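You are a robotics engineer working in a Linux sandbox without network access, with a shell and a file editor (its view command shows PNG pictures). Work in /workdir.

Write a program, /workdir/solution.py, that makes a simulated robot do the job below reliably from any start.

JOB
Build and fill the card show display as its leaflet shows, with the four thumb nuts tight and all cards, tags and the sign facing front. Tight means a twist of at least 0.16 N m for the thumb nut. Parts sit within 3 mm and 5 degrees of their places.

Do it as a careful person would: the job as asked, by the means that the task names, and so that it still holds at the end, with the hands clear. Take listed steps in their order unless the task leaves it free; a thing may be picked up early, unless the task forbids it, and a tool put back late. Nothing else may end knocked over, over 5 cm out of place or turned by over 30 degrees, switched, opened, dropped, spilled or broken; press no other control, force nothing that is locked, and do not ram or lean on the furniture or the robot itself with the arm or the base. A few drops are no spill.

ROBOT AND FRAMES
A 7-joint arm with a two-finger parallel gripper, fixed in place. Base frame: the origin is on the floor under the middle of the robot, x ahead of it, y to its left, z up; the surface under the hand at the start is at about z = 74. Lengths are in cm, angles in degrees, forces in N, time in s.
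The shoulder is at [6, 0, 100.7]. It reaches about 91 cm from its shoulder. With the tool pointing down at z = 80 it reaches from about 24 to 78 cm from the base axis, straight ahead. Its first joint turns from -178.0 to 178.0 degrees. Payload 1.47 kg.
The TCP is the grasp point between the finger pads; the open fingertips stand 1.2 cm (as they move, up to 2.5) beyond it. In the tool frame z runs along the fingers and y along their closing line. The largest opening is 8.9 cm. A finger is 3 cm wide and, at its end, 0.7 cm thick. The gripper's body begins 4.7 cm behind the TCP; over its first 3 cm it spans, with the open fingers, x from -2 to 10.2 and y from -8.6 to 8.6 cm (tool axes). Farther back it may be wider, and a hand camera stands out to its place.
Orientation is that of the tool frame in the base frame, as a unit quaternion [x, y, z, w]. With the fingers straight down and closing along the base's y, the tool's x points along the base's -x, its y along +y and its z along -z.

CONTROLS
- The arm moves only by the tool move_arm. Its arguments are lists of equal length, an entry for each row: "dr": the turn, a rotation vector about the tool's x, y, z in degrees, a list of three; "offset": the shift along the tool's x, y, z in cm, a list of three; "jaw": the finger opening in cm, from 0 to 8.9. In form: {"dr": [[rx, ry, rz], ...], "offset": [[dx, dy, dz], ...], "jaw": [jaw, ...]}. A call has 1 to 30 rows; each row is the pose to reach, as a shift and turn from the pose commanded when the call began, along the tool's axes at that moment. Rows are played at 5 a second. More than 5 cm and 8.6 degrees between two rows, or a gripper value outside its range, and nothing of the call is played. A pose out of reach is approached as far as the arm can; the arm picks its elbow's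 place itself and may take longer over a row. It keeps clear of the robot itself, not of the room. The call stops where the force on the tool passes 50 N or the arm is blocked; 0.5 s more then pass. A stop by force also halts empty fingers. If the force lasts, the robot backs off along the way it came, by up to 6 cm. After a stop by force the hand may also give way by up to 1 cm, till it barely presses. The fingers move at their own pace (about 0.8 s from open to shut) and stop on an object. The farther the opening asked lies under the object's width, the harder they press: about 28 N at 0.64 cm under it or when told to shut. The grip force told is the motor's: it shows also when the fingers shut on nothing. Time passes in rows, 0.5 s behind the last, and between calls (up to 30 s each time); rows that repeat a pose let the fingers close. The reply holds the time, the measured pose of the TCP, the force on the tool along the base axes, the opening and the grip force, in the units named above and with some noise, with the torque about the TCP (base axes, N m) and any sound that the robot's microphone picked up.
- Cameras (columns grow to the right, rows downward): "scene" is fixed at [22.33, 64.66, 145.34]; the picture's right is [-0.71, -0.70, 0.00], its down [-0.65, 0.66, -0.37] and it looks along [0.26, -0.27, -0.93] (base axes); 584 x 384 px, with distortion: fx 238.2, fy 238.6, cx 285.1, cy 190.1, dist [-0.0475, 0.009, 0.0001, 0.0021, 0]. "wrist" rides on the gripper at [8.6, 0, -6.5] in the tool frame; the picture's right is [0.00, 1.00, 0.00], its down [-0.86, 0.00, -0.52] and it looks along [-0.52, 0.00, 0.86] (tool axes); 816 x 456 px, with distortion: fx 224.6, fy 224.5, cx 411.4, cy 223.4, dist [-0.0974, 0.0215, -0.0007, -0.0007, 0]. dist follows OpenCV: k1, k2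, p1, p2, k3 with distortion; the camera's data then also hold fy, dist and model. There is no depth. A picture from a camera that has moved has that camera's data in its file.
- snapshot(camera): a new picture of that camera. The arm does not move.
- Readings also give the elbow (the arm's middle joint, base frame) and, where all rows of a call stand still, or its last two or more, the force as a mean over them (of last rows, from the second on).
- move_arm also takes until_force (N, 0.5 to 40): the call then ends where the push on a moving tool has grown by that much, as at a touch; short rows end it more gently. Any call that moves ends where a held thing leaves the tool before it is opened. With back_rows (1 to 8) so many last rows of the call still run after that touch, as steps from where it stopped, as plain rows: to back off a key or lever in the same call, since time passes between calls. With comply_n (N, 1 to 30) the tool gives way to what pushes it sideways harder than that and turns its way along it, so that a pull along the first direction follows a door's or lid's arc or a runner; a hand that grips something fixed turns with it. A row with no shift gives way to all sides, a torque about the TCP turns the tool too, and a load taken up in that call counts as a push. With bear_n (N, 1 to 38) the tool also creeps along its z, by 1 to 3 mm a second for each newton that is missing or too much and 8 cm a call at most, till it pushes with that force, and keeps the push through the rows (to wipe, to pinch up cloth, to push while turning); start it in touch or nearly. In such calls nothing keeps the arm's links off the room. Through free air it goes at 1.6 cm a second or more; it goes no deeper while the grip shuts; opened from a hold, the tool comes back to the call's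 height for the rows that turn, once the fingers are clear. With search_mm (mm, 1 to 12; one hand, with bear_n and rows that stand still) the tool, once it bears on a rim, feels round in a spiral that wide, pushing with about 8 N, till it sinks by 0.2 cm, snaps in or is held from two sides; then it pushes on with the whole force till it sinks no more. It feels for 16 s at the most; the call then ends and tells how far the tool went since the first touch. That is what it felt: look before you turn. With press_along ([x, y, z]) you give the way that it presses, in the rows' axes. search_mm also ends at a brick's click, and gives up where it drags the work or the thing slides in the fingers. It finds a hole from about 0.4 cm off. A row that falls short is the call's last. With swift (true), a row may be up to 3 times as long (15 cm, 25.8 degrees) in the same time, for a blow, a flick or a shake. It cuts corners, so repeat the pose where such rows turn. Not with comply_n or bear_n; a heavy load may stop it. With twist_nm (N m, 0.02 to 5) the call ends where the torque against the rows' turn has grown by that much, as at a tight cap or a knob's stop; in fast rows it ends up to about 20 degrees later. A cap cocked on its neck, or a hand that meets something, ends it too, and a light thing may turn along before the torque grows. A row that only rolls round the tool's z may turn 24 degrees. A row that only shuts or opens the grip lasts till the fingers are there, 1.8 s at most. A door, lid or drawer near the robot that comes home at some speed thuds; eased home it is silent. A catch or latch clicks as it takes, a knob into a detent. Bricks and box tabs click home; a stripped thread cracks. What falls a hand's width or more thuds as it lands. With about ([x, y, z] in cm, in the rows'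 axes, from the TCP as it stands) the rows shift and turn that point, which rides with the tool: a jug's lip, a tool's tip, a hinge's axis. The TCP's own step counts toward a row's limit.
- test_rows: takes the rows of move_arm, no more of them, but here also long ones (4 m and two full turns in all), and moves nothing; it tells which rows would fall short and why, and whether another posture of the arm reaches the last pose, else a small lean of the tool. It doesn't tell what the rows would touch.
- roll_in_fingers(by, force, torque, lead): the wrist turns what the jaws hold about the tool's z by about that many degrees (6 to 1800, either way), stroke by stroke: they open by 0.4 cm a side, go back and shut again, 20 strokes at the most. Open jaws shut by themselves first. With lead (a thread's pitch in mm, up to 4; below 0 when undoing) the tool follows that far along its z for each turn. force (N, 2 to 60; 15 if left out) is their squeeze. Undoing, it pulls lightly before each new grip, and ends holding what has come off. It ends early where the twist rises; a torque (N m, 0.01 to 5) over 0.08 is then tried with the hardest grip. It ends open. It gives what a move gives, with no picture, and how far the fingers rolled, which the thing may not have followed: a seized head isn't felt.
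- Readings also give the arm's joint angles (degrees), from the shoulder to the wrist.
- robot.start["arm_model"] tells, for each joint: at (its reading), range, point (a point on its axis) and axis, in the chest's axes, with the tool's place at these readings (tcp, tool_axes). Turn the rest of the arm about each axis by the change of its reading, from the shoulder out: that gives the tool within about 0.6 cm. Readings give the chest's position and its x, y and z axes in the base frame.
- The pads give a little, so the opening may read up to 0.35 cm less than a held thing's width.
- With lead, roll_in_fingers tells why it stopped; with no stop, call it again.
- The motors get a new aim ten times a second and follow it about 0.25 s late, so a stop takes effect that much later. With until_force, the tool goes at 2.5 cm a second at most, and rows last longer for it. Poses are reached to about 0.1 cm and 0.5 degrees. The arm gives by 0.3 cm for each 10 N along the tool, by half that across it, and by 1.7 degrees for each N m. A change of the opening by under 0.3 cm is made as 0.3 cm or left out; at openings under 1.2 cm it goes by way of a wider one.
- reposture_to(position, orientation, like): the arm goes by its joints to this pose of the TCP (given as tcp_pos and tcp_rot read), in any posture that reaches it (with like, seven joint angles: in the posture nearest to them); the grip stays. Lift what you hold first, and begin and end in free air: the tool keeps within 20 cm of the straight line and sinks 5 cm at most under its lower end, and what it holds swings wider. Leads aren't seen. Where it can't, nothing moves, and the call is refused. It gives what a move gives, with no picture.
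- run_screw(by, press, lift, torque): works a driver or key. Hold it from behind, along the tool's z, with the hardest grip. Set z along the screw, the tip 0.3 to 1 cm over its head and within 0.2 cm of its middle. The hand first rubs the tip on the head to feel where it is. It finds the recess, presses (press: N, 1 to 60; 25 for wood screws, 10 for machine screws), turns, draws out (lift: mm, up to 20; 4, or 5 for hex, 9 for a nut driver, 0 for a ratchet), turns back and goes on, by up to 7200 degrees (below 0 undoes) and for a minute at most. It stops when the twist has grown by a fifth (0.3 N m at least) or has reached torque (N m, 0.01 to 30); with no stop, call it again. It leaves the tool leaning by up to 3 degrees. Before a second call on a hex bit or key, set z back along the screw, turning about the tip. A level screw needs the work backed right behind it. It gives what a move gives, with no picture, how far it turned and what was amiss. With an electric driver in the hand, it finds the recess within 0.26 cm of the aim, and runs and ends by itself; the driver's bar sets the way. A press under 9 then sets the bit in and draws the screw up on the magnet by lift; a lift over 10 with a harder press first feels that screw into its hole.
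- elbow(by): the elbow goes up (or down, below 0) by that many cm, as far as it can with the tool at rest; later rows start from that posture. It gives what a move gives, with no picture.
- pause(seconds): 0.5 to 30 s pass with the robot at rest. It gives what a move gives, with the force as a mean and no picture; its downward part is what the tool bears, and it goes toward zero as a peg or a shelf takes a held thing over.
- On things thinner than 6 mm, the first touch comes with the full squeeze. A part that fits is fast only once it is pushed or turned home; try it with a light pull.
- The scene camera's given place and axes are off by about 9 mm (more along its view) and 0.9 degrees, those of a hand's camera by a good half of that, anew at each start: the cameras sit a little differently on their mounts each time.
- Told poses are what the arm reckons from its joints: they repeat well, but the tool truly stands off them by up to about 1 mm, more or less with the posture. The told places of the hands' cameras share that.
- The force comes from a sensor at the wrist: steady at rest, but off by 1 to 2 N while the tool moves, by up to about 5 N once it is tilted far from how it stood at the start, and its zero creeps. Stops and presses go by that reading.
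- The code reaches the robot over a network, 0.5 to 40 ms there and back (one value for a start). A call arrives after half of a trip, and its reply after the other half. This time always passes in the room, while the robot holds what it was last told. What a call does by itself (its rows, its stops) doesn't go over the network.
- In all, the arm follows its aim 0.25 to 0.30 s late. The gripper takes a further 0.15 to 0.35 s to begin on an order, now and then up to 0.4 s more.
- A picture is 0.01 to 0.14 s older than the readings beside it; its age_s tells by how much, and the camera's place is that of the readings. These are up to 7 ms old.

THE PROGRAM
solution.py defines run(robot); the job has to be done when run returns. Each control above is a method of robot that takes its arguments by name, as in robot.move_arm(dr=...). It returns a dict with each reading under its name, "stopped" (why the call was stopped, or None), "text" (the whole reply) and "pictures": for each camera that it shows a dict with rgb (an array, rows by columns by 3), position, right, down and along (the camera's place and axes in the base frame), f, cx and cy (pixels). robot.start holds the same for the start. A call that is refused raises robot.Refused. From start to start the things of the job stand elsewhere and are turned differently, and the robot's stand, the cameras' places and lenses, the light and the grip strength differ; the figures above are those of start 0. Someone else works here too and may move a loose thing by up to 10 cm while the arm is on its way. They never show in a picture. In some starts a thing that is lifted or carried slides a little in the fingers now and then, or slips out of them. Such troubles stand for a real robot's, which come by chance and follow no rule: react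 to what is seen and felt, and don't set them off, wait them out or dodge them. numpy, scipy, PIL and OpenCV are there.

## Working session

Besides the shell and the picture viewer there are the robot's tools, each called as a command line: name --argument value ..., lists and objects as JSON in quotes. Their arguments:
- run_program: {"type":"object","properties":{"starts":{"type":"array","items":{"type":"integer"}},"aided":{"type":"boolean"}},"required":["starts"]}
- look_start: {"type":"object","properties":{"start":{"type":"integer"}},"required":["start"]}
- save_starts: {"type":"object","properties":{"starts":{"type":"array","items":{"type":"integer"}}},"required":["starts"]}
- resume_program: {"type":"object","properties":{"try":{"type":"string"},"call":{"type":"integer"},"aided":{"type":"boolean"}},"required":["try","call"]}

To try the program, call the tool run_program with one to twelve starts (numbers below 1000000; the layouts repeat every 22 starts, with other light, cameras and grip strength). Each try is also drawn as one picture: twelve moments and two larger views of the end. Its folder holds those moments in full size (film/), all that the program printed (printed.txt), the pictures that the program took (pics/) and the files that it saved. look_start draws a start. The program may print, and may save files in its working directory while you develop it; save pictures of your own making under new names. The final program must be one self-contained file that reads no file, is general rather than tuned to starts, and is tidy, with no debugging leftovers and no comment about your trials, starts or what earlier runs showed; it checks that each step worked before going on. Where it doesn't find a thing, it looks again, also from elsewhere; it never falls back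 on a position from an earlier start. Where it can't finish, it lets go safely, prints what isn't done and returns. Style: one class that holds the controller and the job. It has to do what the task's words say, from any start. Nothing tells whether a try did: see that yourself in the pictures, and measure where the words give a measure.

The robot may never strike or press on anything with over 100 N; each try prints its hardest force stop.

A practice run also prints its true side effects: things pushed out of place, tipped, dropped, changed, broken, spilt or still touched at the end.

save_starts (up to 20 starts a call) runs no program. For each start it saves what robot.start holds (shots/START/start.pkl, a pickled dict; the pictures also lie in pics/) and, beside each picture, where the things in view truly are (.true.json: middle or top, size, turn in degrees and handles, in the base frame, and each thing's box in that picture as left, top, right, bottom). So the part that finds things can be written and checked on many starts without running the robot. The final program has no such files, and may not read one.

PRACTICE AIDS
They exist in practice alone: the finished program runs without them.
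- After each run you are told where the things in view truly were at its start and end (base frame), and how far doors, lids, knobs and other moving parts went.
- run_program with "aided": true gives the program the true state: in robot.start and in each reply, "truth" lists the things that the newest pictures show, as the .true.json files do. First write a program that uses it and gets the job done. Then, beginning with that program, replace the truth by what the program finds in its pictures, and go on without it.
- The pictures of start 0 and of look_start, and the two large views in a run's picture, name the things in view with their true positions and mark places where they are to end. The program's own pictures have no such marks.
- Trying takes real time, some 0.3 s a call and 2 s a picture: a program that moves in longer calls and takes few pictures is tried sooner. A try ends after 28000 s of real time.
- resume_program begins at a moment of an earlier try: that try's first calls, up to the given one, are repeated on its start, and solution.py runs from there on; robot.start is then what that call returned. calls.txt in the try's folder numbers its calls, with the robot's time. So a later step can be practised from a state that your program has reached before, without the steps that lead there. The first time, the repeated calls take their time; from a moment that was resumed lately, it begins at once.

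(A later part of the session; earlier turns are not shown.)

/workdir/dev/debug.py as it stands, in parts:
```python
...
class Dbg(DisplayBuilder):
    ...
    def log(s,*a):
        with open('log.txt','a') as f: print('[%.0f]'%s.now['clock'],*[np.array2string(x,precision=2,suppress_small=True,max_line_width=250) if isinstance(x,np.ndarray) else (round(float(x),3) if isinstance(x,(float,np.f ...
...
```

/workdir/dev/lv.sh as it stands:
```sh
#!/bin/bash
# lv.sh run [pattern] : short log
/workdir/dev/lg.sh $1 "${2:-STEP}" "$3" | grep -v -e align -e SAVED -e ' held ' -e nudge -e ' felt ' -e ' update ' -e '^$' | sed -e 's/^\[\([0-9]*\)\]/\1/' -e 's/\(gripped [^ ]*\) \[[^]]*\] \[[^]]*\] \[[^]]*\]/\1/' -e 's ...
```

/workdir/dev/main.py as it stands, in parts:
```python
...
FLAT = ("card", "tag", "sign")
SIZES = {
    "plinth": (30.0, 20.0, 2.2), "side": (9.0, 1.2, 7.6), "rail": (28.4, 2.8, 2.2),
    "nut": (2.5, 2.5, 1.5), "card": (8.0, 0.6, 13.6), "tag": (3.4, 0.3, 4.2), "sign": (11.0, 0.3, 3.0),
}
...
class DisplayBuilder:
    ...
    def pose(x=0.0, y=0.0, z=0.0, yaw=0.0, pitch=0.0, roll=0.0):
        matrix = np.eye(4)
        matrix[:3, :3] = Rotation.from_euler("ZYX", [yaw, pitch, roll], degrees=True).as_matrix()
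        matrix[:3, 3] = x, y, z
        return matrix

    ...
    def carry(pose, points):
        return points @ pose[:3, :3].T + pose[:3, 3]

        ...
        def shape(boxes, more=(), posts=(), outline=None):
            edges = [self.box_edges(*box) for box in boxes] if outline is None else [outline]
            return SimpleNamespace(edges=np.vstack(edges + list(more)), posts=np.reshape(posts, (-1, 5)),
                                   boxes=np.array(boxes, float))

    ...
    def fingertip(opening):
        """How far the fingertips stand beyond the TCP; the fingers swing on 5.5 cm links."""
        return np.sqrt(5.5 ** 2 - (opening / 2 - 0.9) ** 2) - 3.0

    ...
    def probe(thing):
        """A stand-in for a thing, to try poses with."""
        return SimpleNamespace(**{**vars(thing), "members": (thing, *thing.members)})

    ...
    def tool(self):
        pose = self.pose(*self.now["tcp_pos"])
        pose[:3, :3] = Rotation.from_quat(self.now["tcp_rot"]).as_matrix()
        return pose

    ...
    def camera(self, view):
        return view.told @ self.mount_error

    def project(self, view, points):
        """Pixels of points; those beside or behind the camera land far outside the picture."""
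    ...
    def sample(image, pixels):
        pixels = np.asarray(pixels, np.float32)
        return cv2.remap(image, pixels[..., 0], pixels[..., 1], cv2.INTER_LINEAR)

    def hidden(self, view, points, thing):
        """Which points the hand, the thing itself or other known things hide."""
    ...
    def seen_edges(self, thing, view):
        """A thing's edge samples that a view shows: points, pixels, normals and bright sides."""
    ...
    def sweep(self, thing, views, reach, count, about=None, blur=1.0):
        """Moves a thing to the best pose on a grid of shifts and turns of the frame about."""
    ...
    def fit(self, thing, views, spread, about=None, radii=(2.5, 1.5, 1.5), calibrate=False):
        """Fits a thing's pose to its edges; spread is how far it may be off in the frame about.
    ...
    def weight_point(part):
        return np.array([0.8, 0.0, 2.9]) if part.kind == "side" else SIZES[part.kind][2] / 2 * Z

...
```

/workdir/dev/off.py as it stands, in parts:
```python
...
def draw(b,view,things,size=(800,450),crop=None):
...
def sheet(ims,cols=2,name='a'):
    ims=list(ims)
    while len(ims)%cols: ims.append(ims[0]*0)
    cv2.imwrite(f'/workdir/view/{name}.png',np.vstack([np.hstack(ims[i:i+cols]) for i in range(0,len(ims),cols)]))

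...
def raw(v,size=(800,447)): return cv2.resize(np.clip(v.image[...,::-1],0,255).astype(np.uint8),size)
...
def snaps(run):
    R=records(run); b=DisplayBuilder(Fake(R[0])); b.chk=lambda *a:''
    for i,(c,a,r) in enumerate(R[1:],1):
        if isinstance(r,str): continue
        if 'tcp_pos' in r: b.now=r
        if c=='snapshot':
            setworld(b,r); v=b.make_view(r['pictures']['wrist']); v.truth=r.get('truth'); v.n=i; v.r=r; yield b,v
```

```bash
cd /workdir; sed -n 1,45p src/70_job.py; cat dev/lg.sh; W=170 dev/lv.sh 037_start153 "STEP lower rail" | head -60
```

```text
    # ------------------------------------------------------------------ the job

    def take_as_placed(self, part, step):
        self.named[step[0]], part.name, part.carrier, part.pose = part, step[0], self.named[step[2]], self.seat(step)
        part.loose = part.kind in FLAT + ("nut",)

    def place(self, step):
        """Puts the held part in its seat and lets go."""
        part, kind = self.held, step[1]
        seat = self.hover(lambda: self.seat(step), self.named[step[2]], ENTRY[kind])
        if kind == "nut":
            self.start_nut(seat)
        elif kind == "rail":
            self.set_rail(seat)
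        else:
            self.slot_in(seat, ENTRY[kind])
        self.take_as_placed(part, step)
        if kind in FLAT:
            foot = self.between(part.pose, self.tool() @ self.grip)[1]
            part.pose = part.pose @ self.pose(y=np.clip(0.0, foot - PLAY / 2, foot + PLAY / 2))
        self.release(part, self.width)

    def fetch(self, step):
        """Picks a step's part up, for its seat or else for a detour."""
        name, kind = step[:2]
        if np.abs(self.now["joint angles"])[[2, 4]].max() > 60.0:
            self.unwind(self.bearing(self.tool()))
        seats = [] if kind == "nut" else self.twins(kind, self.seat(step))
        parts = [t for t in self.things if t.kind == kind and t.name in (None, name)]
        if not parts:
            self.lost = self.add_thing(self.new_thing(kind, self.named["kit tray"].pose))
            return
        plinth = self.named["plinth"].pose
        in_the_way = [t for t in parts if (np.abs(self.between(plinth, t.pose)[:2]) < (15.0, 10.0)).all()]
        part = min(in_the_way or parts, key=lambda t: self.best_grasp(t, seats)[0])
        grasp, self.detour = self.best_grasp(part, seats)[1], None
        if kind == "rail" and part.pose[2, 2] < 0.7:
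            grasp, self.detour = self.plan_tipping(part)
        elif grasp is None:
            plan = self.plan_detour(part, seats)
            if plan is None:
                return self.make_room(part)
            start, grasp, self.detour = plan
            if start.tool is not None:
                return self.drag(part, start)
#!/bin/bash
# lg.sh run pattern [end pattern]
sed -n "/$2/,/${3:-ZZZZ}/p" /workdir/runs/$1/log.txt | grep -v -e '^ ' | sed -e 's/  */ /g;s/\[ /[/g;s/ \]/]/g;s/stopped in row.*//;s/\([ [-]\)0\./\1./g' | cut -c1-200
356 STEP lower rail
356 pick None [. . 2.93] [. -.01 1.] 2.8 4.4
362 RETRY it isn't where it was []
364 LOST rail [61.6 10.34 76.12]
382 loose rail [.93 .88 .88 .87 .74 .71 .7 .33]
382 loose rail [.8 .72 .55 .52 .52 .47 .46 .32]
382 loose rail [.58 .57 .51 .43 .43 .36 .31 .2]
382 loose rail [.93 .84 .83 .74 .53 .52 .51 .38]
382 likeliest 1.60/0.87/1 1.58/0.87/1 1.56/0.87/1 1.55/0.87/0 1.36/0.84/179
413 likeliest 1.57/0.93/0 1.55/0.93/0 1.54/0.93/0 1.53/0.93/0 1.29/0.91/179
413 print [-666.09 -332.42 -665.78 -332.36]
413 found .929 0 T:0.0 -.1 -.1 tilt 0
413 plan 57 4:0.6+23 w2.8 l0 2:16.7+23 w2.8 l0 .0
413 pick None [-15.4 . 3.58] [-. .01 1.] 2.8 3.7
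436 gripped 2.79 [36.4 31.7 -44.4 117.9 33.3 43.7 100.1]
438 lifted 2.79 T:-.2 .0 -.6 tilt 3 !!
442 RETRY it slipped out of the fingers []
443 LOST rail [59.37 20.43 76.12]
457 loose rail [.8 .77 .54 .43 .41 .41 .39 .33]
457 loose rail [.39 .38 .37 .33 .33 .33 .32 .32]
457 loose rail [.39 .37 .32 .29 .27 .26 .26 .24]
457 loose rail [.84 .83 .57 .47 .43 .4 .39 .32]
457 likeliest .67/0.35/90 .66/0.38/91 .64/0.31/85 .61/0.32/95 .61/0.23/90
486 likeliest .57/0.36/5 .53/0.26/90 .52/0.24/90 .51/0.29/176 .51/0.27/99
514 loose rail [.72 .72 .53 .49 .47 .44 .42 .39]
514 loose rail [.38 .38 .36 .28 .11 .1 .09 .08]
514 loose rail [.58 .39 .34 .33 .23 .23 .22 .08]
514 loose rail [.72 .68 .56 .51 .45 .4 .37 .16]
514 likeliest .77/0.35/9 .75/0.34/9 .70/0.29/91 .69/0.29/6 .69/0.55/63
551 likeliest .57/0.28/97 .55/0.33/3 .48/0.17/95 .48/0.18/95 .48/0.17/93
551 RETRY it can't be found []
558 LOST rail [59.37 20.43 76.12]
575 loose rail [.75 .75 .42 .41 .38 .36 .34 .34]
575 loose rail [.47 .4 .39 .38 .34 .32 .3 .29]
575 loose rail [.4 .39 .37 .32 .32 .31 .3 .28]
575 loose rail [.8 .77 .57 .52 .46 .43 .42 .41]
575 likeliest .72/0.42/87 .69/0.31/87 .66/0.33/88 .65/0.33/87 .59/0.30/86
597 likeliest .66/0.35/0 .66/0.35/0 .63/0.32/0 .63/0.31/2 .63/0.35/0
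629 loose rail [.74 .74 .5 .49 .48 .39 .39 .29]
629 loose rail [.38 .36 .35 .31 .14 .07 .06 .05]
629 loose rail [.38 .38 .33 .31 .23 .09 .06 .05]
629 loose rail [.78 .77 .47 .47 .4 .38 .14 .1]
629 likeliest .76/0.34/90 .73/0.30/87 .70/0.28/3 .68/0.29/7 .67/0.27/83
666 likeliest .52/0.36/5 .52/0.24/84 .48/0.20/90 .48/0.19/5 .48/0.25/178
666 RETRY it can't be found []
673 LOST rail [59.37 20.43 76.12]
689 loose rail [.8 .78 .41 .41 .38 .38 .35 .26]
689 loose rail [.5 .41 .39 .37 .34 .31 .31 .28]
689 loose rail [.43 .41 .39 .38 .38 .35 .31 .3]
689 loose rail [.83 .82 .47 .43 .43 .42 .4 .36]
689 likeliest .69/0.36/87 .66/0.33/87 .65/0.29/90 .62/0.29/86 .61/0.28/92
710 likeliest .64/0.26/2 .62/0.26/88 .61/0.28/88 .60/0.25/90 .60/0.27/83
742 loose rail [.73 .7 .6 .47 .44 .41 .39 .37]
742 loose rail [.45 .4 .35 .3 .12 .1 .09 .07]
742 loose rail [.56 .39 .37 .34 .22 .13 .12 .06]
742 loose rail [.68 .67 .55 .49 .46 .39 .37 .36]
742 likeliest .80/0.37/93 .76/0.41/173 .76/0.33/85 .74/0.34/90 .73/0.58/62
780 likeliest .61/0.32/97 .60/0.32/97 .52/0.29/178 .51/0.25/176 .49/0.27/178
780 RETRY it can't be found []
787 LOST rail [59.37 20.43 76.12]
```

```bash
cd /workdir; cat > /tmp/a.py <<'E'
import sys; sys.path.insert(0,'/workdir/dev')
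from off import *
ims=[]
for b,v in snaps('037_start153'):
    t=v.r['clock']
    if 360<t<460:
        print(v.n,t,[(x['centre'],x['yaw'],x['tilt']) for x in v.truth if 'rail' in x['name']])
        ims.append((v.n,raw(v,(600,335))))
sheet([i for n,i in ims[1:4]]+[i for n,i in ims[-3:]],3)
E
python3 /tmp/a.py
```

```text
Traceback (most recent call last):
  File "/tmp/a.py", line 5, in <module>
    t=v.r['clock']
      ~~~^^^^^^^^^
KeyError: 'clock'
```

View /workdir/view/a.png

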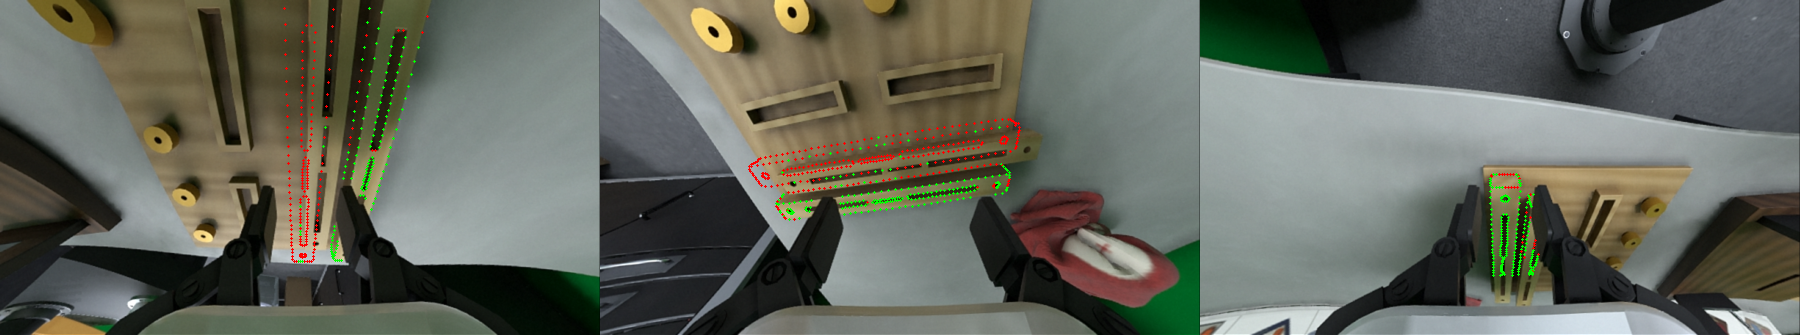

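```bash
cd /workdir; cat > /tmp/a.py <<'E'
import sys; sys.path.insert(0,'/workdir/dev')
from off import *
ims=[]
for b,v in snaps('037_start153'):
    t=b.now['clock']
    if 360<t<490:
        print(v.n,t,[(x['centre'],x['yaw'],x['tilt']) for x in v.truth if 'rail' in x['name']])
        ims.append((v.n,raw(v,(600,335))))
sheet([i for n,i in ims[-6:]],3)
E
python3 /tmp/a.py
```

```text
193 362.1 [([64.5, 11.5, 76.0], 51.0, 0), ([66.0, 6.9, 76.0], 51.0, 0)]
198 371.7 [([64.5, 11.5, 76.0], 51.0, 0), ([66.0, 6.9, 76.0], 51.0, 0)]
201 376.8 [([64.5, 11.5, 76.0], 51.0, 0), ([66.0, 6.9, 76.0], 51.0, 0)]
204 381.9 [([64.5, 11.5, 76.0], 51.0, 0), ([66.0, 6.9, 76.0], 51.0, 0)]
208 401.7 [([64.5, 11.5, 76.0], 51.0, 0), ([66.0, 6.9, 76.0], 51.0, 0)]
211 405.4 [([64.5, 11.5, 76.0], 51.0, 0), ([66.0, 6.9, 76.0], 51.0, 0)]
215 413.1 [([64.5, 11.5, 76.0], 51.0, 0), ([66.0, 6.9, 76.0], 51.0, 0)]
219 431.5 [([64.5, 11.5, 76.0], 51.0, 0), ([66.0, 6.9, 76.0], 51.0, 0)]
228 446.3 [([63.8, 16.1, 76.0], 63.0, 0), ([66.2, 14.0, 77.8], 31.0, 15)]
231 451.4 [([63.8, 16.1, 76.0], 63.0, 0), ([66.2, 14.0, 77.8], 31.0, 15)]
234 456.9 [([63.8, 16.1, 76.0], 63.0, 0), ([66.2, 14.0, 77.8], 31.0, 15)]
238 478.4 [([63.8, 16.1, 76.0], 63.0, 0), ([66.2, 14.0, 77.8], 31.0, 15)]
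241 482.1 [([63.8, 16.1, 76.0], 63.0, 0), ([66.2, 14.0, 77.8], 31.0, 15)]
244 485.9 [([63.8, 16.1, 76.0], 63.0, 0), ([66.2, 14.0, 77.8], 31.0, 15)]
```

View /workdir/view/a.png

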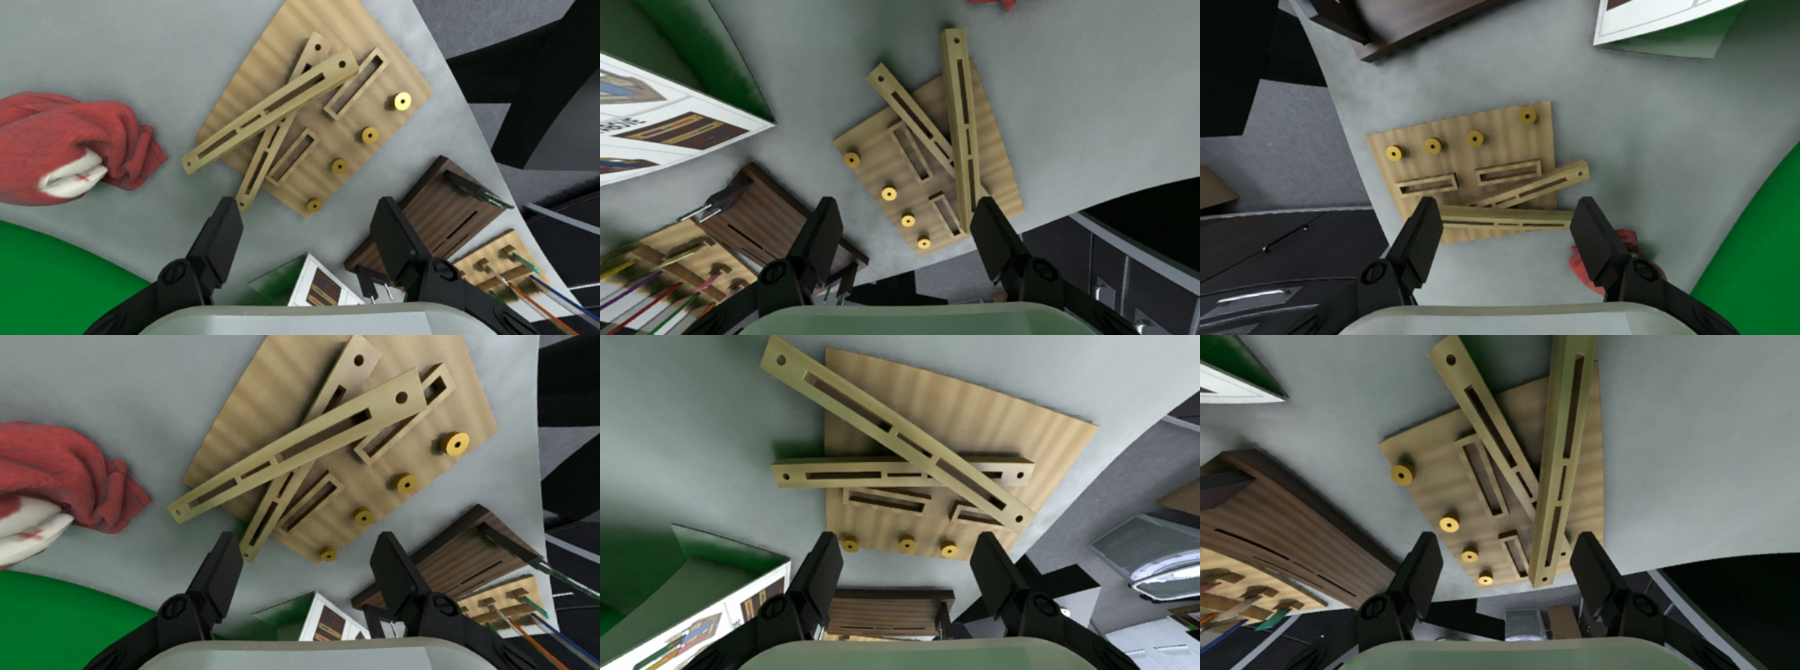

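```bash
cd /workdir; W=190 dev/lv.sh 037_start148 "STEP white tag" "STEP pink" | grep -v -e ' tap ' -e ' rim ' -e ' gripped' -e 'likeliest' | head -90
```

```text
1172 STEP white tag
1172 pick white tag [-.43 . 4.37] [-.17 . .99] .3 1.9
1188 lifted .28 T:0.1 -.1 -.0 tilt 0
1190 RETRY it slipped out of the fingers []
1191 LOST white tag [6.09 56.3 77.09]
1228 print [-.28 .14 .21 .08]
1228 found .905 0 T:0.0 -.0 -.0 tilt 0
1228 pick white tag [-.43 . 4.37] [-.17 . .99] .3 1.9
1253 lifted .32 T:0.2 -.0 .1 tilt 0
1258 RETRY it slipped out of the fingers [('white price tag', [16.1, 37.0, 78.4], -155.0, 150)]
1260 LOST white tag [27.43 42.76 77.09]
1301 print [1.64 1.75 .77 1.7]
1301 found .965 89 T:-.0 .0 .0 tilt 90 !!
1301 plan 84 47:6.3+21 w3.4 l-44 0:4.5+21 w3.4 l45 3.392
1301 pick white tag [. -2.7 3.97] [.71 . .71] 3.4 4.3
1330 ground .034 [.4 .1 .4] [-.01 -.02 .02]
1338 lifted 3.39 T:0.0 .0 -.0 tilt 90 !!
1354 watch 1.0 .4 [-. .4 -.02 5.98 -. .01] T:-.0 -.0 .0 tilt 1
1432 home [-.02 .46 .55 .57 -.17 .36]
1437 RETRY it doesn't go into its slot []
1448 watch .65 .4 [-. -.06 -. -.98 -. -.01] T:0.0 -.2 .1 tilt 7 !!
1521 home [-.06 .42 .61 .01 -.05 .27]
1526 RETRY it doesn't go into its slot []
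1537 watch .65 .4 [. -.02 .01 .02 . .] T:0.0 -.3 .0 tilt 7 !!
1620 home [-.03 .47 .65 .27 -.2 .25]
1625 RETRY it doesn't go into its slot []
1636 watch .528 .6 [.02 -.11 -.05 -2.06 .01 -.03] T:0.0 -.3 .0 tilt 8 !!
1685 RETRY it slipped out of the fingers [('white price tag', [8.0, 58.2, 75.7], -44.0, 109)]
1686 LOST white tag [6.37 56.47 77.09]
1731 print [1.81 2.46 2.39 .29]
1731 found .863 106 T:0.0 -.0 .0 tilt 109 !!
1731 plan 350 51:2.0+19 w3.4 l-16 32:0.4+19 w3.4 l0 32:4.9+20 w3.4 l60 0:3.2+20 w3.4 l-30 3.392
1731 pick white tag [. -2.53 1.8] [.28 -. .96] 3.4 4.3
1758 lifted 3.39 T:0.0 -.1 .1 tilt 108 !!
1770 watch .691 .455 [.01 .27 -.37 -7.14 -.03 -.01] T:-.0 -.0 .1 tilt 92 !!
1786 LOST white tag [49.32 22.16 77.09]
1819 print [2.76 .09 2.04 2.79]
1819 found .924 89 T:-.0 -.0 -.0 tilt 90 !!
1819 plan 45 51:4.9+20 w3.4 l59 0:3.2+20 w3.4 l-30 3.392
1819 pick white tag [. -2.43 3.46] [-.87 . .5] 3.4 4.3
1839 ground .061 [.3 .7 1.4] [-.08 -.07 .05]
1846 lifted 3.39 T:0.0 -.0 .0 tilt 90 !!
1855 RETRY it slipped out of the fingers [('white price tag', [12.4, 52.6, 74.7], 136.0, 90)]
1857 LOST white tag [4.77 54.82 77.09]
1905 print [1.72 .03 .07 1.77]
1905 found .866 90 T:0.0 .0 -.0 tilt 90 !!
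1905 plan 286 51:3.3+21 w4.2 l-10 23:1.1+21 w4.2 l-29 23:4.9+21 w3.4 l59 0:3.9+21 w3.4 l-29 3.392
1905 pick white tag [-1.28 2.71 2.1] [.19 -. .98] 4.2 5.1
1926 lifted 4.2 T:0.1 .1 .0 tilt 90 !!
1939 watch .926 .973 [.21 .1 -.05 -.06 .05 -.01] T:0.1 .1 .0 tilt 90 !!
1955 LOST white tag [50.81 18.18 77.09]
1992 print [-.29 2.41 2.42 .05]
1992 found .929 90 T:0.0 .0 .0 tilt 90 !!
1992 plan 42 51:4.9+21 w3.4 l60 0:3.9+21 w3.4 l-29 3.392
1992 pick white tag [. 2.43 4.66] [-.87 -. .5] 3.4 4.3
2018 ground .05 [.2 . 1.3] [.03 .1 .02]
2023 lifted 3.39 T:0.0 .0 .1 tilt 90 !!
2040 watch .878 .895 [-.03 -.16 -.01 -.57 .02 -.01] T:-.0 -.1 .1 tilt 179 !!
2086 home [-.01 -.21 .01 -.33 -.33 .04]
2096 LOST white tag [6.03 56.24 77.09]
2138 print [-.27 .08 .13 .06]
2138 found .904 0 T:0.0 -.0 .0 tilt 180 !!
2147 pick white tag [-.43 . 4.37] [-.17 . .99] .3 1.9
2165 lifted .28 T:0.0 -.0 .1 tilt 180 !!
2194 home [-.03 -.04 -.03 .01 -.02 -.16]
2211 stance white tag .896 -.069 T:0.0 .0 .0 tilt 179 !!
2234 stance white tag .925 .021 T:-.0 .0 .0 tilt 180 !!
2234 STEP pink tag
3375 STEP white tag
3394 stance white tag .82 .007 T:-.1 -.0 .1 tilt 180 !!
3394 END whi180 []
```

```bash
cd /workdir; W=170 dev/lv.sh 037_start155 "STEP green" "STEP yellow" | grep -v -e ' gripped' | head -70
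```

```text
1826 STEP green card
1826 pick green card [.6 . 12.82] [-.18 . .98] .6 3.4
1841 lifted .64 T:-.1 -.0 -.0 tilt 0
1843 RETRY it slipped out of the fingers [('green card slab', [8.0, 70.1, 77.9], -47.0, 80)]
1845 LOST green card [5.45 69.21 81.73]
1863 likeliest .32/0.30/1 .31/0.25/0 .29/0.24/1 .19/0.17/0 .08/0.00/0
1887 likeliest .70/0.40/64 .29/0.26/1 .26/0.20/1 .25/0.23/1 .24/0.18/0
1914 likeliest 1.10/0.77/79 1.07/0.75/79 1.06/0.77/99 1.05/0.76/100 .43/0.34/0
1941 likeliest .86/0.50/114 .73/0.40/110 .26/0.22/1 .17/0.15/1 .12/0.10/0
1941 RETRY it can't be found [('green card slab', [8.0, 70.1, 77.9], -47.0, 80)]
1947 LOST green card [5.45 69.21 81.73]
1964 likeliest .63/0.39/95 .32/0.26/0 .28/0.24/0 .28/0.26/1 .20/0.18/0
1983 likeliest .62/0.37/98 .60/0.38/74 .59/0.37/77 .59/0.37/82 .57/0.39/48
2010 likeliest 1.08/0.74/80 1.06/0.72/80 .40/0.31/0 .35/0.30/1 .30/0.25/1
2036 likeliest .92/0.51/104 .88/0.51/106 .27/0.21/0 .19/0.16/1 .14/0.12/0
2036 print [4.32 .1 .17 4.26]
2036 found .514 75 T:0.2 .4 -.1 tilt 80 !!
2036 make room purple card [-6.2 -11.5 .9]
2036 pick purple card [1.19 -. 12.64] [.34 -. .94] .6 2.2
2060 binds 2.275 [2.1 1.6 .1] [-.18 .29 .03]
2065 lifted .64 T:-.0 -.1 .0 tilt 0
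2085 rim -.074 T:0.0 -.0 -.0 tilt 0
2091 tap [. .] -.565
2095 home [-.08 .01 -. -.06 .02 -.03]
2108 LOST purple card [-1.24 62.95 81.73]
2123 likeliest 1.39/0.94/0 1.38/0.93/0 1.38/0.92/0 1.38/0.92/0 1.33/0.93/179
2146 likeliest 1.31/0.85/0 1.31/0.85/0 1.30/0.84/0 1.30/0.84/0 1.29/0.82/0
2146 print [-.21 .07 .09 .14]
2146 found .845 0 T:-.0 -.0 -.1 tilt 0
2146 plan 296 15:1.0+17 w8.0 l14 12:1.3+17 w8.0 l0 12:2.3+20 w8.0 l-30 2:4.6+20 w8.0 l59 8.022
2146 pick green card [. -1.3 7.47] [-.24 .14 .96] 8.0 8.9
2168 RETRY it isn't where it was [('green card slab', [8.0, 70.0, 76.8], -47.0, 90)]
2170 LOST green card [2.98 65.83 81.73]
2186 likeliest 1.30/0.92/90 1.29/0.90/89 1.28/0.89/89 1.27/0.89/89 1.27/0.88/89
2208 likeliest 1.41/0.86/89 1.41/0.86/89 1.41/0.86/89 1.41/0.86/89 1.34/0.86/90
2208 print [.02 3.42 3.52 .36]
2208 found .862 89 T:-.1 .0 -.0 tilt 90 !!
2208 plan 302 15:0.8+18 w8.0 l0 12:1.3+18 w8.0 l0 12:2.3+21 w8.0 l-30 2:4.6+21 w8.0 l60 7.999
2208 pick green card [. -1.3 6.13] [-.01 .01 1.] 8.0 8.9
2239 ground -.02 [.4 .5 -.4] [-.05 .14 -.01]
2245 lifted 8.0 T:-.0 .0 -.1 tilt 90 !!
2260 watch .846 .761 [. .98 -.41 -.35 -.09 .02] T:0.0 .0 -.1 tilt 90 !!
2275 LOST green card [46.2 7.79 81.73]
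2291 likeliest 1.69/0.98/89 1.68/0.97/89 1.68/0.97/89 1.68/0.97/89 1.68/0.98/90
2314 likeliest 1.63/0.93/89 1.62/0.93/90 1.62/0.93/90 1.62/0.93/90 1.45/0.80/87
2314 print [.43 2.98 2.92 .77]
2314 found .933 89 T:-.0 -.0 .0 tilt 90 !!
2314 plan 173 15:2.7+21 w8.0 l-29 2:4.6+21 w8.0 l60 7.999
2314 pick green card [. -1.85 12.77] [.5 -. .87] 8.0 8.9
2340 lifted 8.0 T:0.0 -.0 .0 tilt 90 !!
2354 watch .716 .5 [-.04 1. -.48 4.13 .04 .02] T:-.1 .2 -.5 tilt 2 !!
2364 rim .112 T:-.0 -.3 .0 tilt 2
2372 tap [. .] .003
2380 tap [. -.12] -.001
2389 tap [. .12] -.002
2394 tap [. -.24] .008
2403 tap [. .24] -.002
2411 tap [. -.36] .008
2418 tap [. .36] -.027
2424 tap [. -.48] -.004
2430 tap [. .48] -.035
2434 RETRY it doesn't go into its slot []
2437 RETRY it slipped out of the fingers [('green card slab', [12.3, 76.4, 82.7], -46.0, 11)]
2439 LOST green card [12.42 75.89 81.73]
2455 likeliest 1.27/0.89/12 1.27/0.88/12 1.22/0.84/12 1.22/0.89/167 1.10/0.71/11
2476 likeliest 1.27/0.83/12 1.27/0.82/12 1.27/0.82/12 1.26/0.82/12 1.26/0.87/167
2476 print [-.27 .17 .19 .07]
2476 found .827 12 T:-.1 -.0 .1 tilt 12 !!
2476 pick green card [2.45 -. 12.08] [.54 .01 .84] .6 2.2
2498 lifted .64 T:0.0 .0 .0 tilt 12 !!
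```

```bash
cd /workdir; cat > /tmp/a.py <<'E'
import sys; sys.path.insert(0,'/workdir/dev')
from off import *
# rectified faces of flat parts from all snapshots of a run: best few for each (name, side)
def face(b,t,v,k=14):
    L,T,H=SIZES[t.kind]; k=200/H if t.kind!='sign' else 20
    s=b.carry(inv(t.pose),b.camera(v)[:3,3])-H/2*Z
    sg=np.sign(s[1])
    P=np.stack(np.broadcast_arrays(-sg*np.linspace(-.5,.5,int(L*k))*L,sg*T/2,np.linspace(1,0,int(H*k))[:,None]*H),-1)
    P=b.carry(t.pose,P); uv=b.project(v,P)
    sub=P[::10,::10].reshape(-1,3)
    vis=1-b.hidden(v,sub,t).mean()
    ins=((uv>2)&(uv<[814,454])).all(-1).mean()
    q=vis*ins**3*abs(s[1])/norm(s)**2
    return q,sg,b.sample(v.image,uv)
best={}
for run in sys.argv[1:]:
  for b,v in snaps(run):
    for t in b.things:
        if t.kind in FLAT and t is not b.held and t is not b.lost and (t.name or t.kind=='sign'):
            q,sg,im=face(b,t,v)
            key=(t.name or 'sign',sg)
            if q>best.get(key,(0,))[0]: best[key]=(q,im,v.n)
can=np.zeros((440,1800,3),np.uint8)
for row,sg in enumerate((-1,1)):
    x=0
    for key in sorted(best):
        if key[1]==sg:
            im=np.clip(best[key][1][...,::-1],0,255).astype(np.uint8); h,w=im.shape[:2]
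            can[row*220:row*220+h,x:x+w]=im; x+=w+10
cv2.imwrite('/workdir/view/a.png',can)
E
python3 /tmp/a.py 037_start145 037_start146 037_start147
```

```text
(no output)
```

View /workdir/view/a.png

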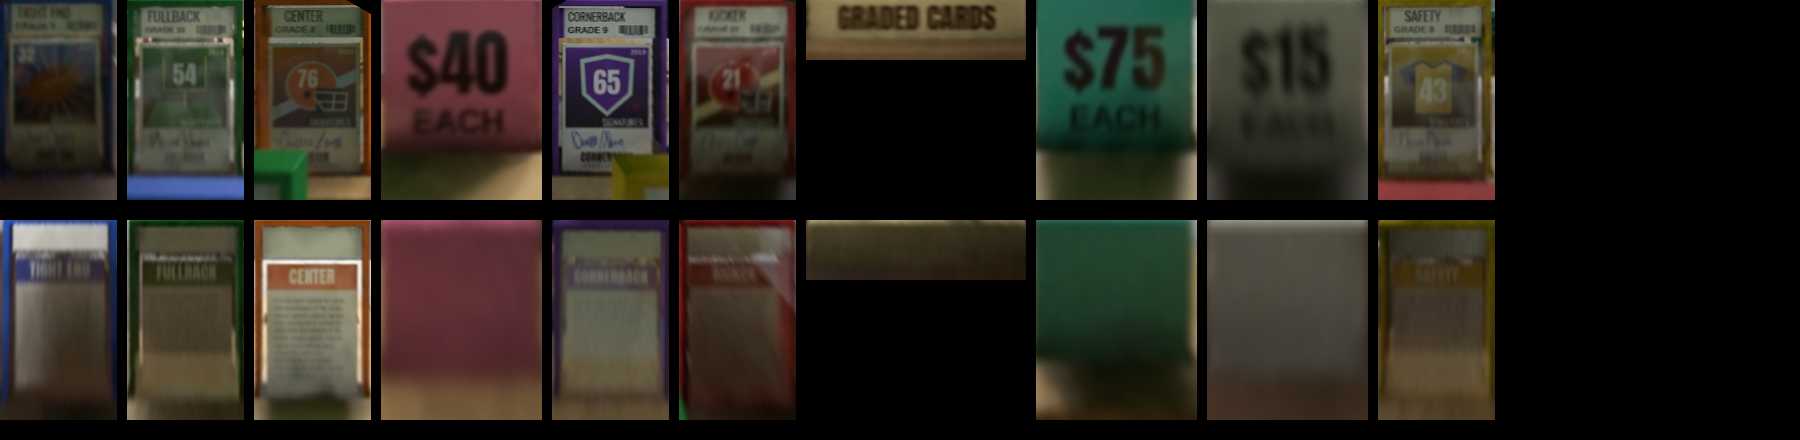

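```bash
cd /workdir; sed -n '/^\[1338\]/,/^\[1526\]/p' runs/037_start148/log.txt | grep -v align | cut -c1-170; grep -h -B1 -A14 "watch" runs/03[4-7]*/log.txt | grep -c watch; for d in runs/03[0-7]*; do awk -v d=${d#runs/} '/pick/{w=$(NF-1); nm=$3" "$4} /watch/{if(w!=2.8&&w!=2.2){ws=$0; n=0; on=1}} / tap /{if(on)n++} /home|RETRY|LOST/{if(on){if(n)print d,nm,"w"w,"taps",n,"|",substr(ws,1,110),"|",substr($0,1,60); on=0}}' $d/log.txt; done | sed -e 's/  */ /g;s/\[ /[/g;s/ \]/]/g;s/\([ [-]\)0\./\1./g'
```

```text
[1338]   lifted 3.39 [ 0.3  0.2 -0.2] [ 0.02 -0.01  0.  ] T:0.0 0.0 -0.0 tilt 90 !!
[1354]   held T:-0.0 -0.0 0.0 tilt 1
[1354]   watch 1.0 0.4 [-0.    0.4  -0.02  5.98 -0.    0.01] T:-0.0 -0.0 0.0 tilt 1
[1365]   rim -0.013 T:-0.0 -0.2 0.0 tilt 6 !!
[1365]   felt T:-0.0 -0.2 0.0 tilt 6 !!
[1369]   tap [0. 0.] 0.015
[1376]   tap [ 0.   -0.12] 0.004
[1382]   tap [0.   0.12] -0.004
[1390]   tap [ 0.   -0.24] -0.006
[1398]   tap [0.   0.24] -0.012
[1405]   tap [ 0.   -0.36] -0.012
[1412]   tap [0.   0.36] -0.016
[1420]   tap [ 0.   -0.48] -0.012
[1430]   tap [0.   0.48] -0.571
[1432]   home [-0.02  0.46  0.55  0.57 -0.17  0.36] [-0.5  0.2  0.1] [ 0.02 -0.02 -0.03]
[1437] SAVED retry5 call 461
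[1437] RETRY it doesn't go into its slot []
[1448]   held T:0.0 -0.2 0.1 tilt 7 !!
[1448]   watch 0.65 0.4 [-0.   -0.06 -0.   -0.98 -0.   -0.01] T:0.0 -0.2 0.1 tilt 7 !!
[1459]   rim -0.029 T:-0.1 -0.2 0.1 tilt 6 !!
[1459]   felt T:-0.1 -0.2 0.0 tilt 6 !!
[1463]   tap [0. 0.] -0.002
[1468]   tap [ 0.   -0.12] -0.004
[1477]   tap [0.   0.12] -0.007
[1483]   tap [ 0.   -0.24] 0.004
[1491]   tap [0.   0.24] -0.04
[1497]   tap [ 0.   -0.36] -0.006
[1504]   tap [0.   0.36] -0.025
[1510]   tap [ 0.   -0.48] -0.022
[1520]   tap [0.   0.48] -0.522
[1521]   home [-0.06  0.42  0.61  0.01 -0.05  0.27] [-0.8  0.3 -0.1] [ 0.06 -0.05 -0.11]
[1526] SAVED retry6 call 513
66
033_start133 teal tag w3.4 taps 3 | [1750] watch .878 .737 [-.04 .18 -.04 -2.06 -. .02] T:0.0 -.0 -.1 tilt 0 | [1783] home [.03 .19 -.03 .13 -.26 -.19] [.9 -2
033_start139 yellow card w8.0 taps 1 | [2371] watch .5 .265 [-.03 2.13 -.32 9.84 .15 -.02] T:0.1 .2 -.3 tilt 0 | [2393] home [-.04 .05 -. .46 -.2 .04] [.6 -0
033_start139 purple card w8.0 taps 3 | [2890] watch .978 .966 [-.06 .15 -.05 .68 .01 -.02] T:0.1 -.1 -.0 tilt 0 | [2925] home [-.02 .14 -.01 .46 -.17 .02] [.9 -0
037_start146 yellow card w8.0 taps 1 | [1967] watch .753 .73 [.04 .03 -.42 .38 -.05 -.02] T:-.0 .0 .1 tilt 0 | [1988] home [-.05 -.02 .02 -.1 .07 -.14] [-.1 0
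037_start148 white tag w3.4 taps 9 | [1354] watch 1.0 .4 [-. .4 -.02 5.98 -. .01] T:-.0 -.0 .0 tilt 1 | [1432] home [-.02 .46 .55 .57 -.17 .36] [-.5 0
037_start148 white tag w3.4 taps 9 | [1448] watch .65 .4 [-. -.06 -. -.98 -. -.01] T:0.0 -.2 .1 tilt 7 !! | [1521] home [-.06 .42 .61 .01 -.05 .27] [-.8 0
037_start148 white tag w3.4 taps 9 | [1537] watch .65 .4 [. -.02 .01 .02 . .] T:0.0 -.3 .0 tilt 7 !! | [1620] home [-.03 .47 .65 .27 -.2 .25] [.1 .8
037_start148 white tag w3.4 taps 5 | [1636] watch .528 .6 [.02 -.11 -.05 -2.06 .01 -.03] T:0.0 -.3 .0 tilt 8 !! | [1685] RETRY it slipped out of the fingers [('white price ta
037_start148 white tag w3.4 taps 4 | [2040] watch .878 .895 [-.03 -.16 -.01 -.57 .02 -.01] T:-.0 -.1 .1 tilt 179 !! | [2086] home [-.01 -.21 .01 -.33 -.33 .04] [.1 -0
037_start154 yellow card w8.0 taps 1 | [1751] watch .921 1.0 [-.01 -.11 -.07 -.47 -.04 -.06] T:0.0 .0 .0 tilt 0 | [1772] home [-.01 -.01 -.02 .14 .06 -.05] [-.6 -0
037_start155 green card w8.0 taps 9 | [2354] watch .716 .5 [-.04 1. -.48 4.13 .04 .02] T:-.1 .2 -.5 tilt 2 !! | [2434] RETRY it doesn't go into its slot []
```

```bash
cd /workdir; cat > /tmp/a.py <<'E'
import sys; sys.path.insert(0,'/workdir/dev')
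from off import *
import re,glob
ims=[]
for run in '033_start133 033_start139 037_start146 037_start148 037_start154 037_start155'.split():
    L=open(f'/workdir/runs/{run}/log.txt').read()
    T=[int(x) for x in re.findall(r'\[(\d+)\]   watch',L)]
    for b,v in snaps(run):
        if round(b.now['clock']) in T and b.held is not None and b.held.kind in FLAT:
            w=v.opening; tips=v.tool@b.pose(z=b.fingertip(w)-0.3); out=[]
            tt=[t for t in v.truth if b.held.kind in t['name']]
            for mode in (0,1):
                p=b.probe(b.held); p.pose=v.tool@b.grip
                if mode: b.sweep(p,[v],(.4,0,1.0,0,10.0,0),(5,1,11,1,21,1),tips,1.5)
                s=b.fit(p,[v],(.1,0.05,0.2,0.2,1.0,0.2),tips)
                c=b.carry(p.pose,b.weight_point(p)); t=min(tt,key=lambda t:norm(t['centre']-c))
                out.append('%.2f n%d tilt%.0f d%s'%(s,len(b.seen_edges(p,v)[0]),np.degrees(np.arccos(p.pose[2,2])),np.round((t['centre']-c-[0,0,74-b.table])@p.pose[:3,:3],1)))
                if run[-3:] in('148','155') and round(b.now['clock']) in (1354,2354): ims.append(draw(b,v,[p],(450,450)))
            print(run[-3:],round(b.now['clock']),b.held.kind,'true',t['tilt'],*out,sep=' | ')
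sheet(ims,4)
E
python3 /tmp/a.py
```

```text
133 | 1656 | tag | true | 90 | 0.81 n54 tilt90 d[-0.   0.  -0.1] | 0.74 n54 tilt90 d[-0.1 -0.  -0.1]
133 | 1750 | tag | true | 0 | 0.90 n40 tilt0 d[ 0.1 -0.2 -0. ] | 0.88 n41 tilt2 d[ 0.1 -0.3 -0.1]
139 | 2258 | card | true | 91 | 0.98 n42 tilt90 d[ 0.1  0.1 -0.1] | 0.98 n42 tilt90 d[ 0.1  0.1 -0.1]
139 | 2371 | card | true | 0 | 0.89 n46 tilt0 d[ 0.1 -0.1 -0.1] | 0.52 n50 tilt10 d[ 0.1 -0.8  0.3]
139 | 2790 | card | true | 90 | 1.00 n44 tilt90 d[ 0.1  0.1 -0.1] | 1.00 n44 tilt90 d[ 0.1  0.1 -0.1]
139 | 2890 | card | true | 0 | 1.00 n45 tilt1 d[ 0.2 -0.1 -0. ] | 1.00 n45 tilt1 d[ 0.2 -0.1  0. ]
146 | 1967 | card | true | 0 | 0.79 n81 tilt0 d[-0.  0.  0.] | 0.75 n85 tilt0 d[-0.   0.   0.5]
148 | 1354 | tag | true | 1 | 1.00 n38 tilt1 d[-0.  -0.   0.1] | 1.00 n24 tilt6 d[-0.  -0.2  0.1]
148 | 1448 | tag | true | 7 | 0.96 n24 tilt0 d[ 0.  -0.3  0.1] | 0.65 n13 tilt1 d[ 0.  -0.2  0.1]
148 | 1537 | tag | true | 7 | 0.65 n13 tilt0 d[ 0.  -0.3  0. ] | 0.65 n13 tilt0 d[ 0.  -0.3  0. ]
148 | 1636 | tag | true | 8 | 0.65 n13 tilt0 d[ 0.  -0.3  0. ] | 0.53 n36 tilt2 d[ 0.  -0.2  0. ]
148 | 1770 | tag | true | 92 | 0.65 n49 tilt90 d[-0.1 -0.1  0.1] | 0.69 n55 tilt97 d[-0.  -0.6  0.4]
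148 | 1939 | tag | true | 90 | 0.65 n55 tilt90 d[0.2 0.  0.1] | 0.93 n54 tilt90 d[-0.1 -0.   0.1]
148 | 2040 | tag | true | 179 | 0.88 n41 tilt1 d[-0.   0.   0.1] | 0.88 n41 tilt1 d[-0.   0.   0.1]
154 | 1751 | card | true | 0 | 0.92 n76 tilt1 d[0. 0. 0.] | 0.92 n76 tilt1 d[0.  0.1 0.1]
155 | 2260 | card | true | 90 | 0.91 n53 tilt90 d[-0.  0.  0.] | 0.85 n78 tilt90 d[ 0.  -1.   0.3]
155 | 2354 | card | true | 2 | 0.43 n90 tilt0 d[-0.2  0.1 -0.2] | 0.72 n88 tilt4 d[-0.1 -0.3  0. ]
```

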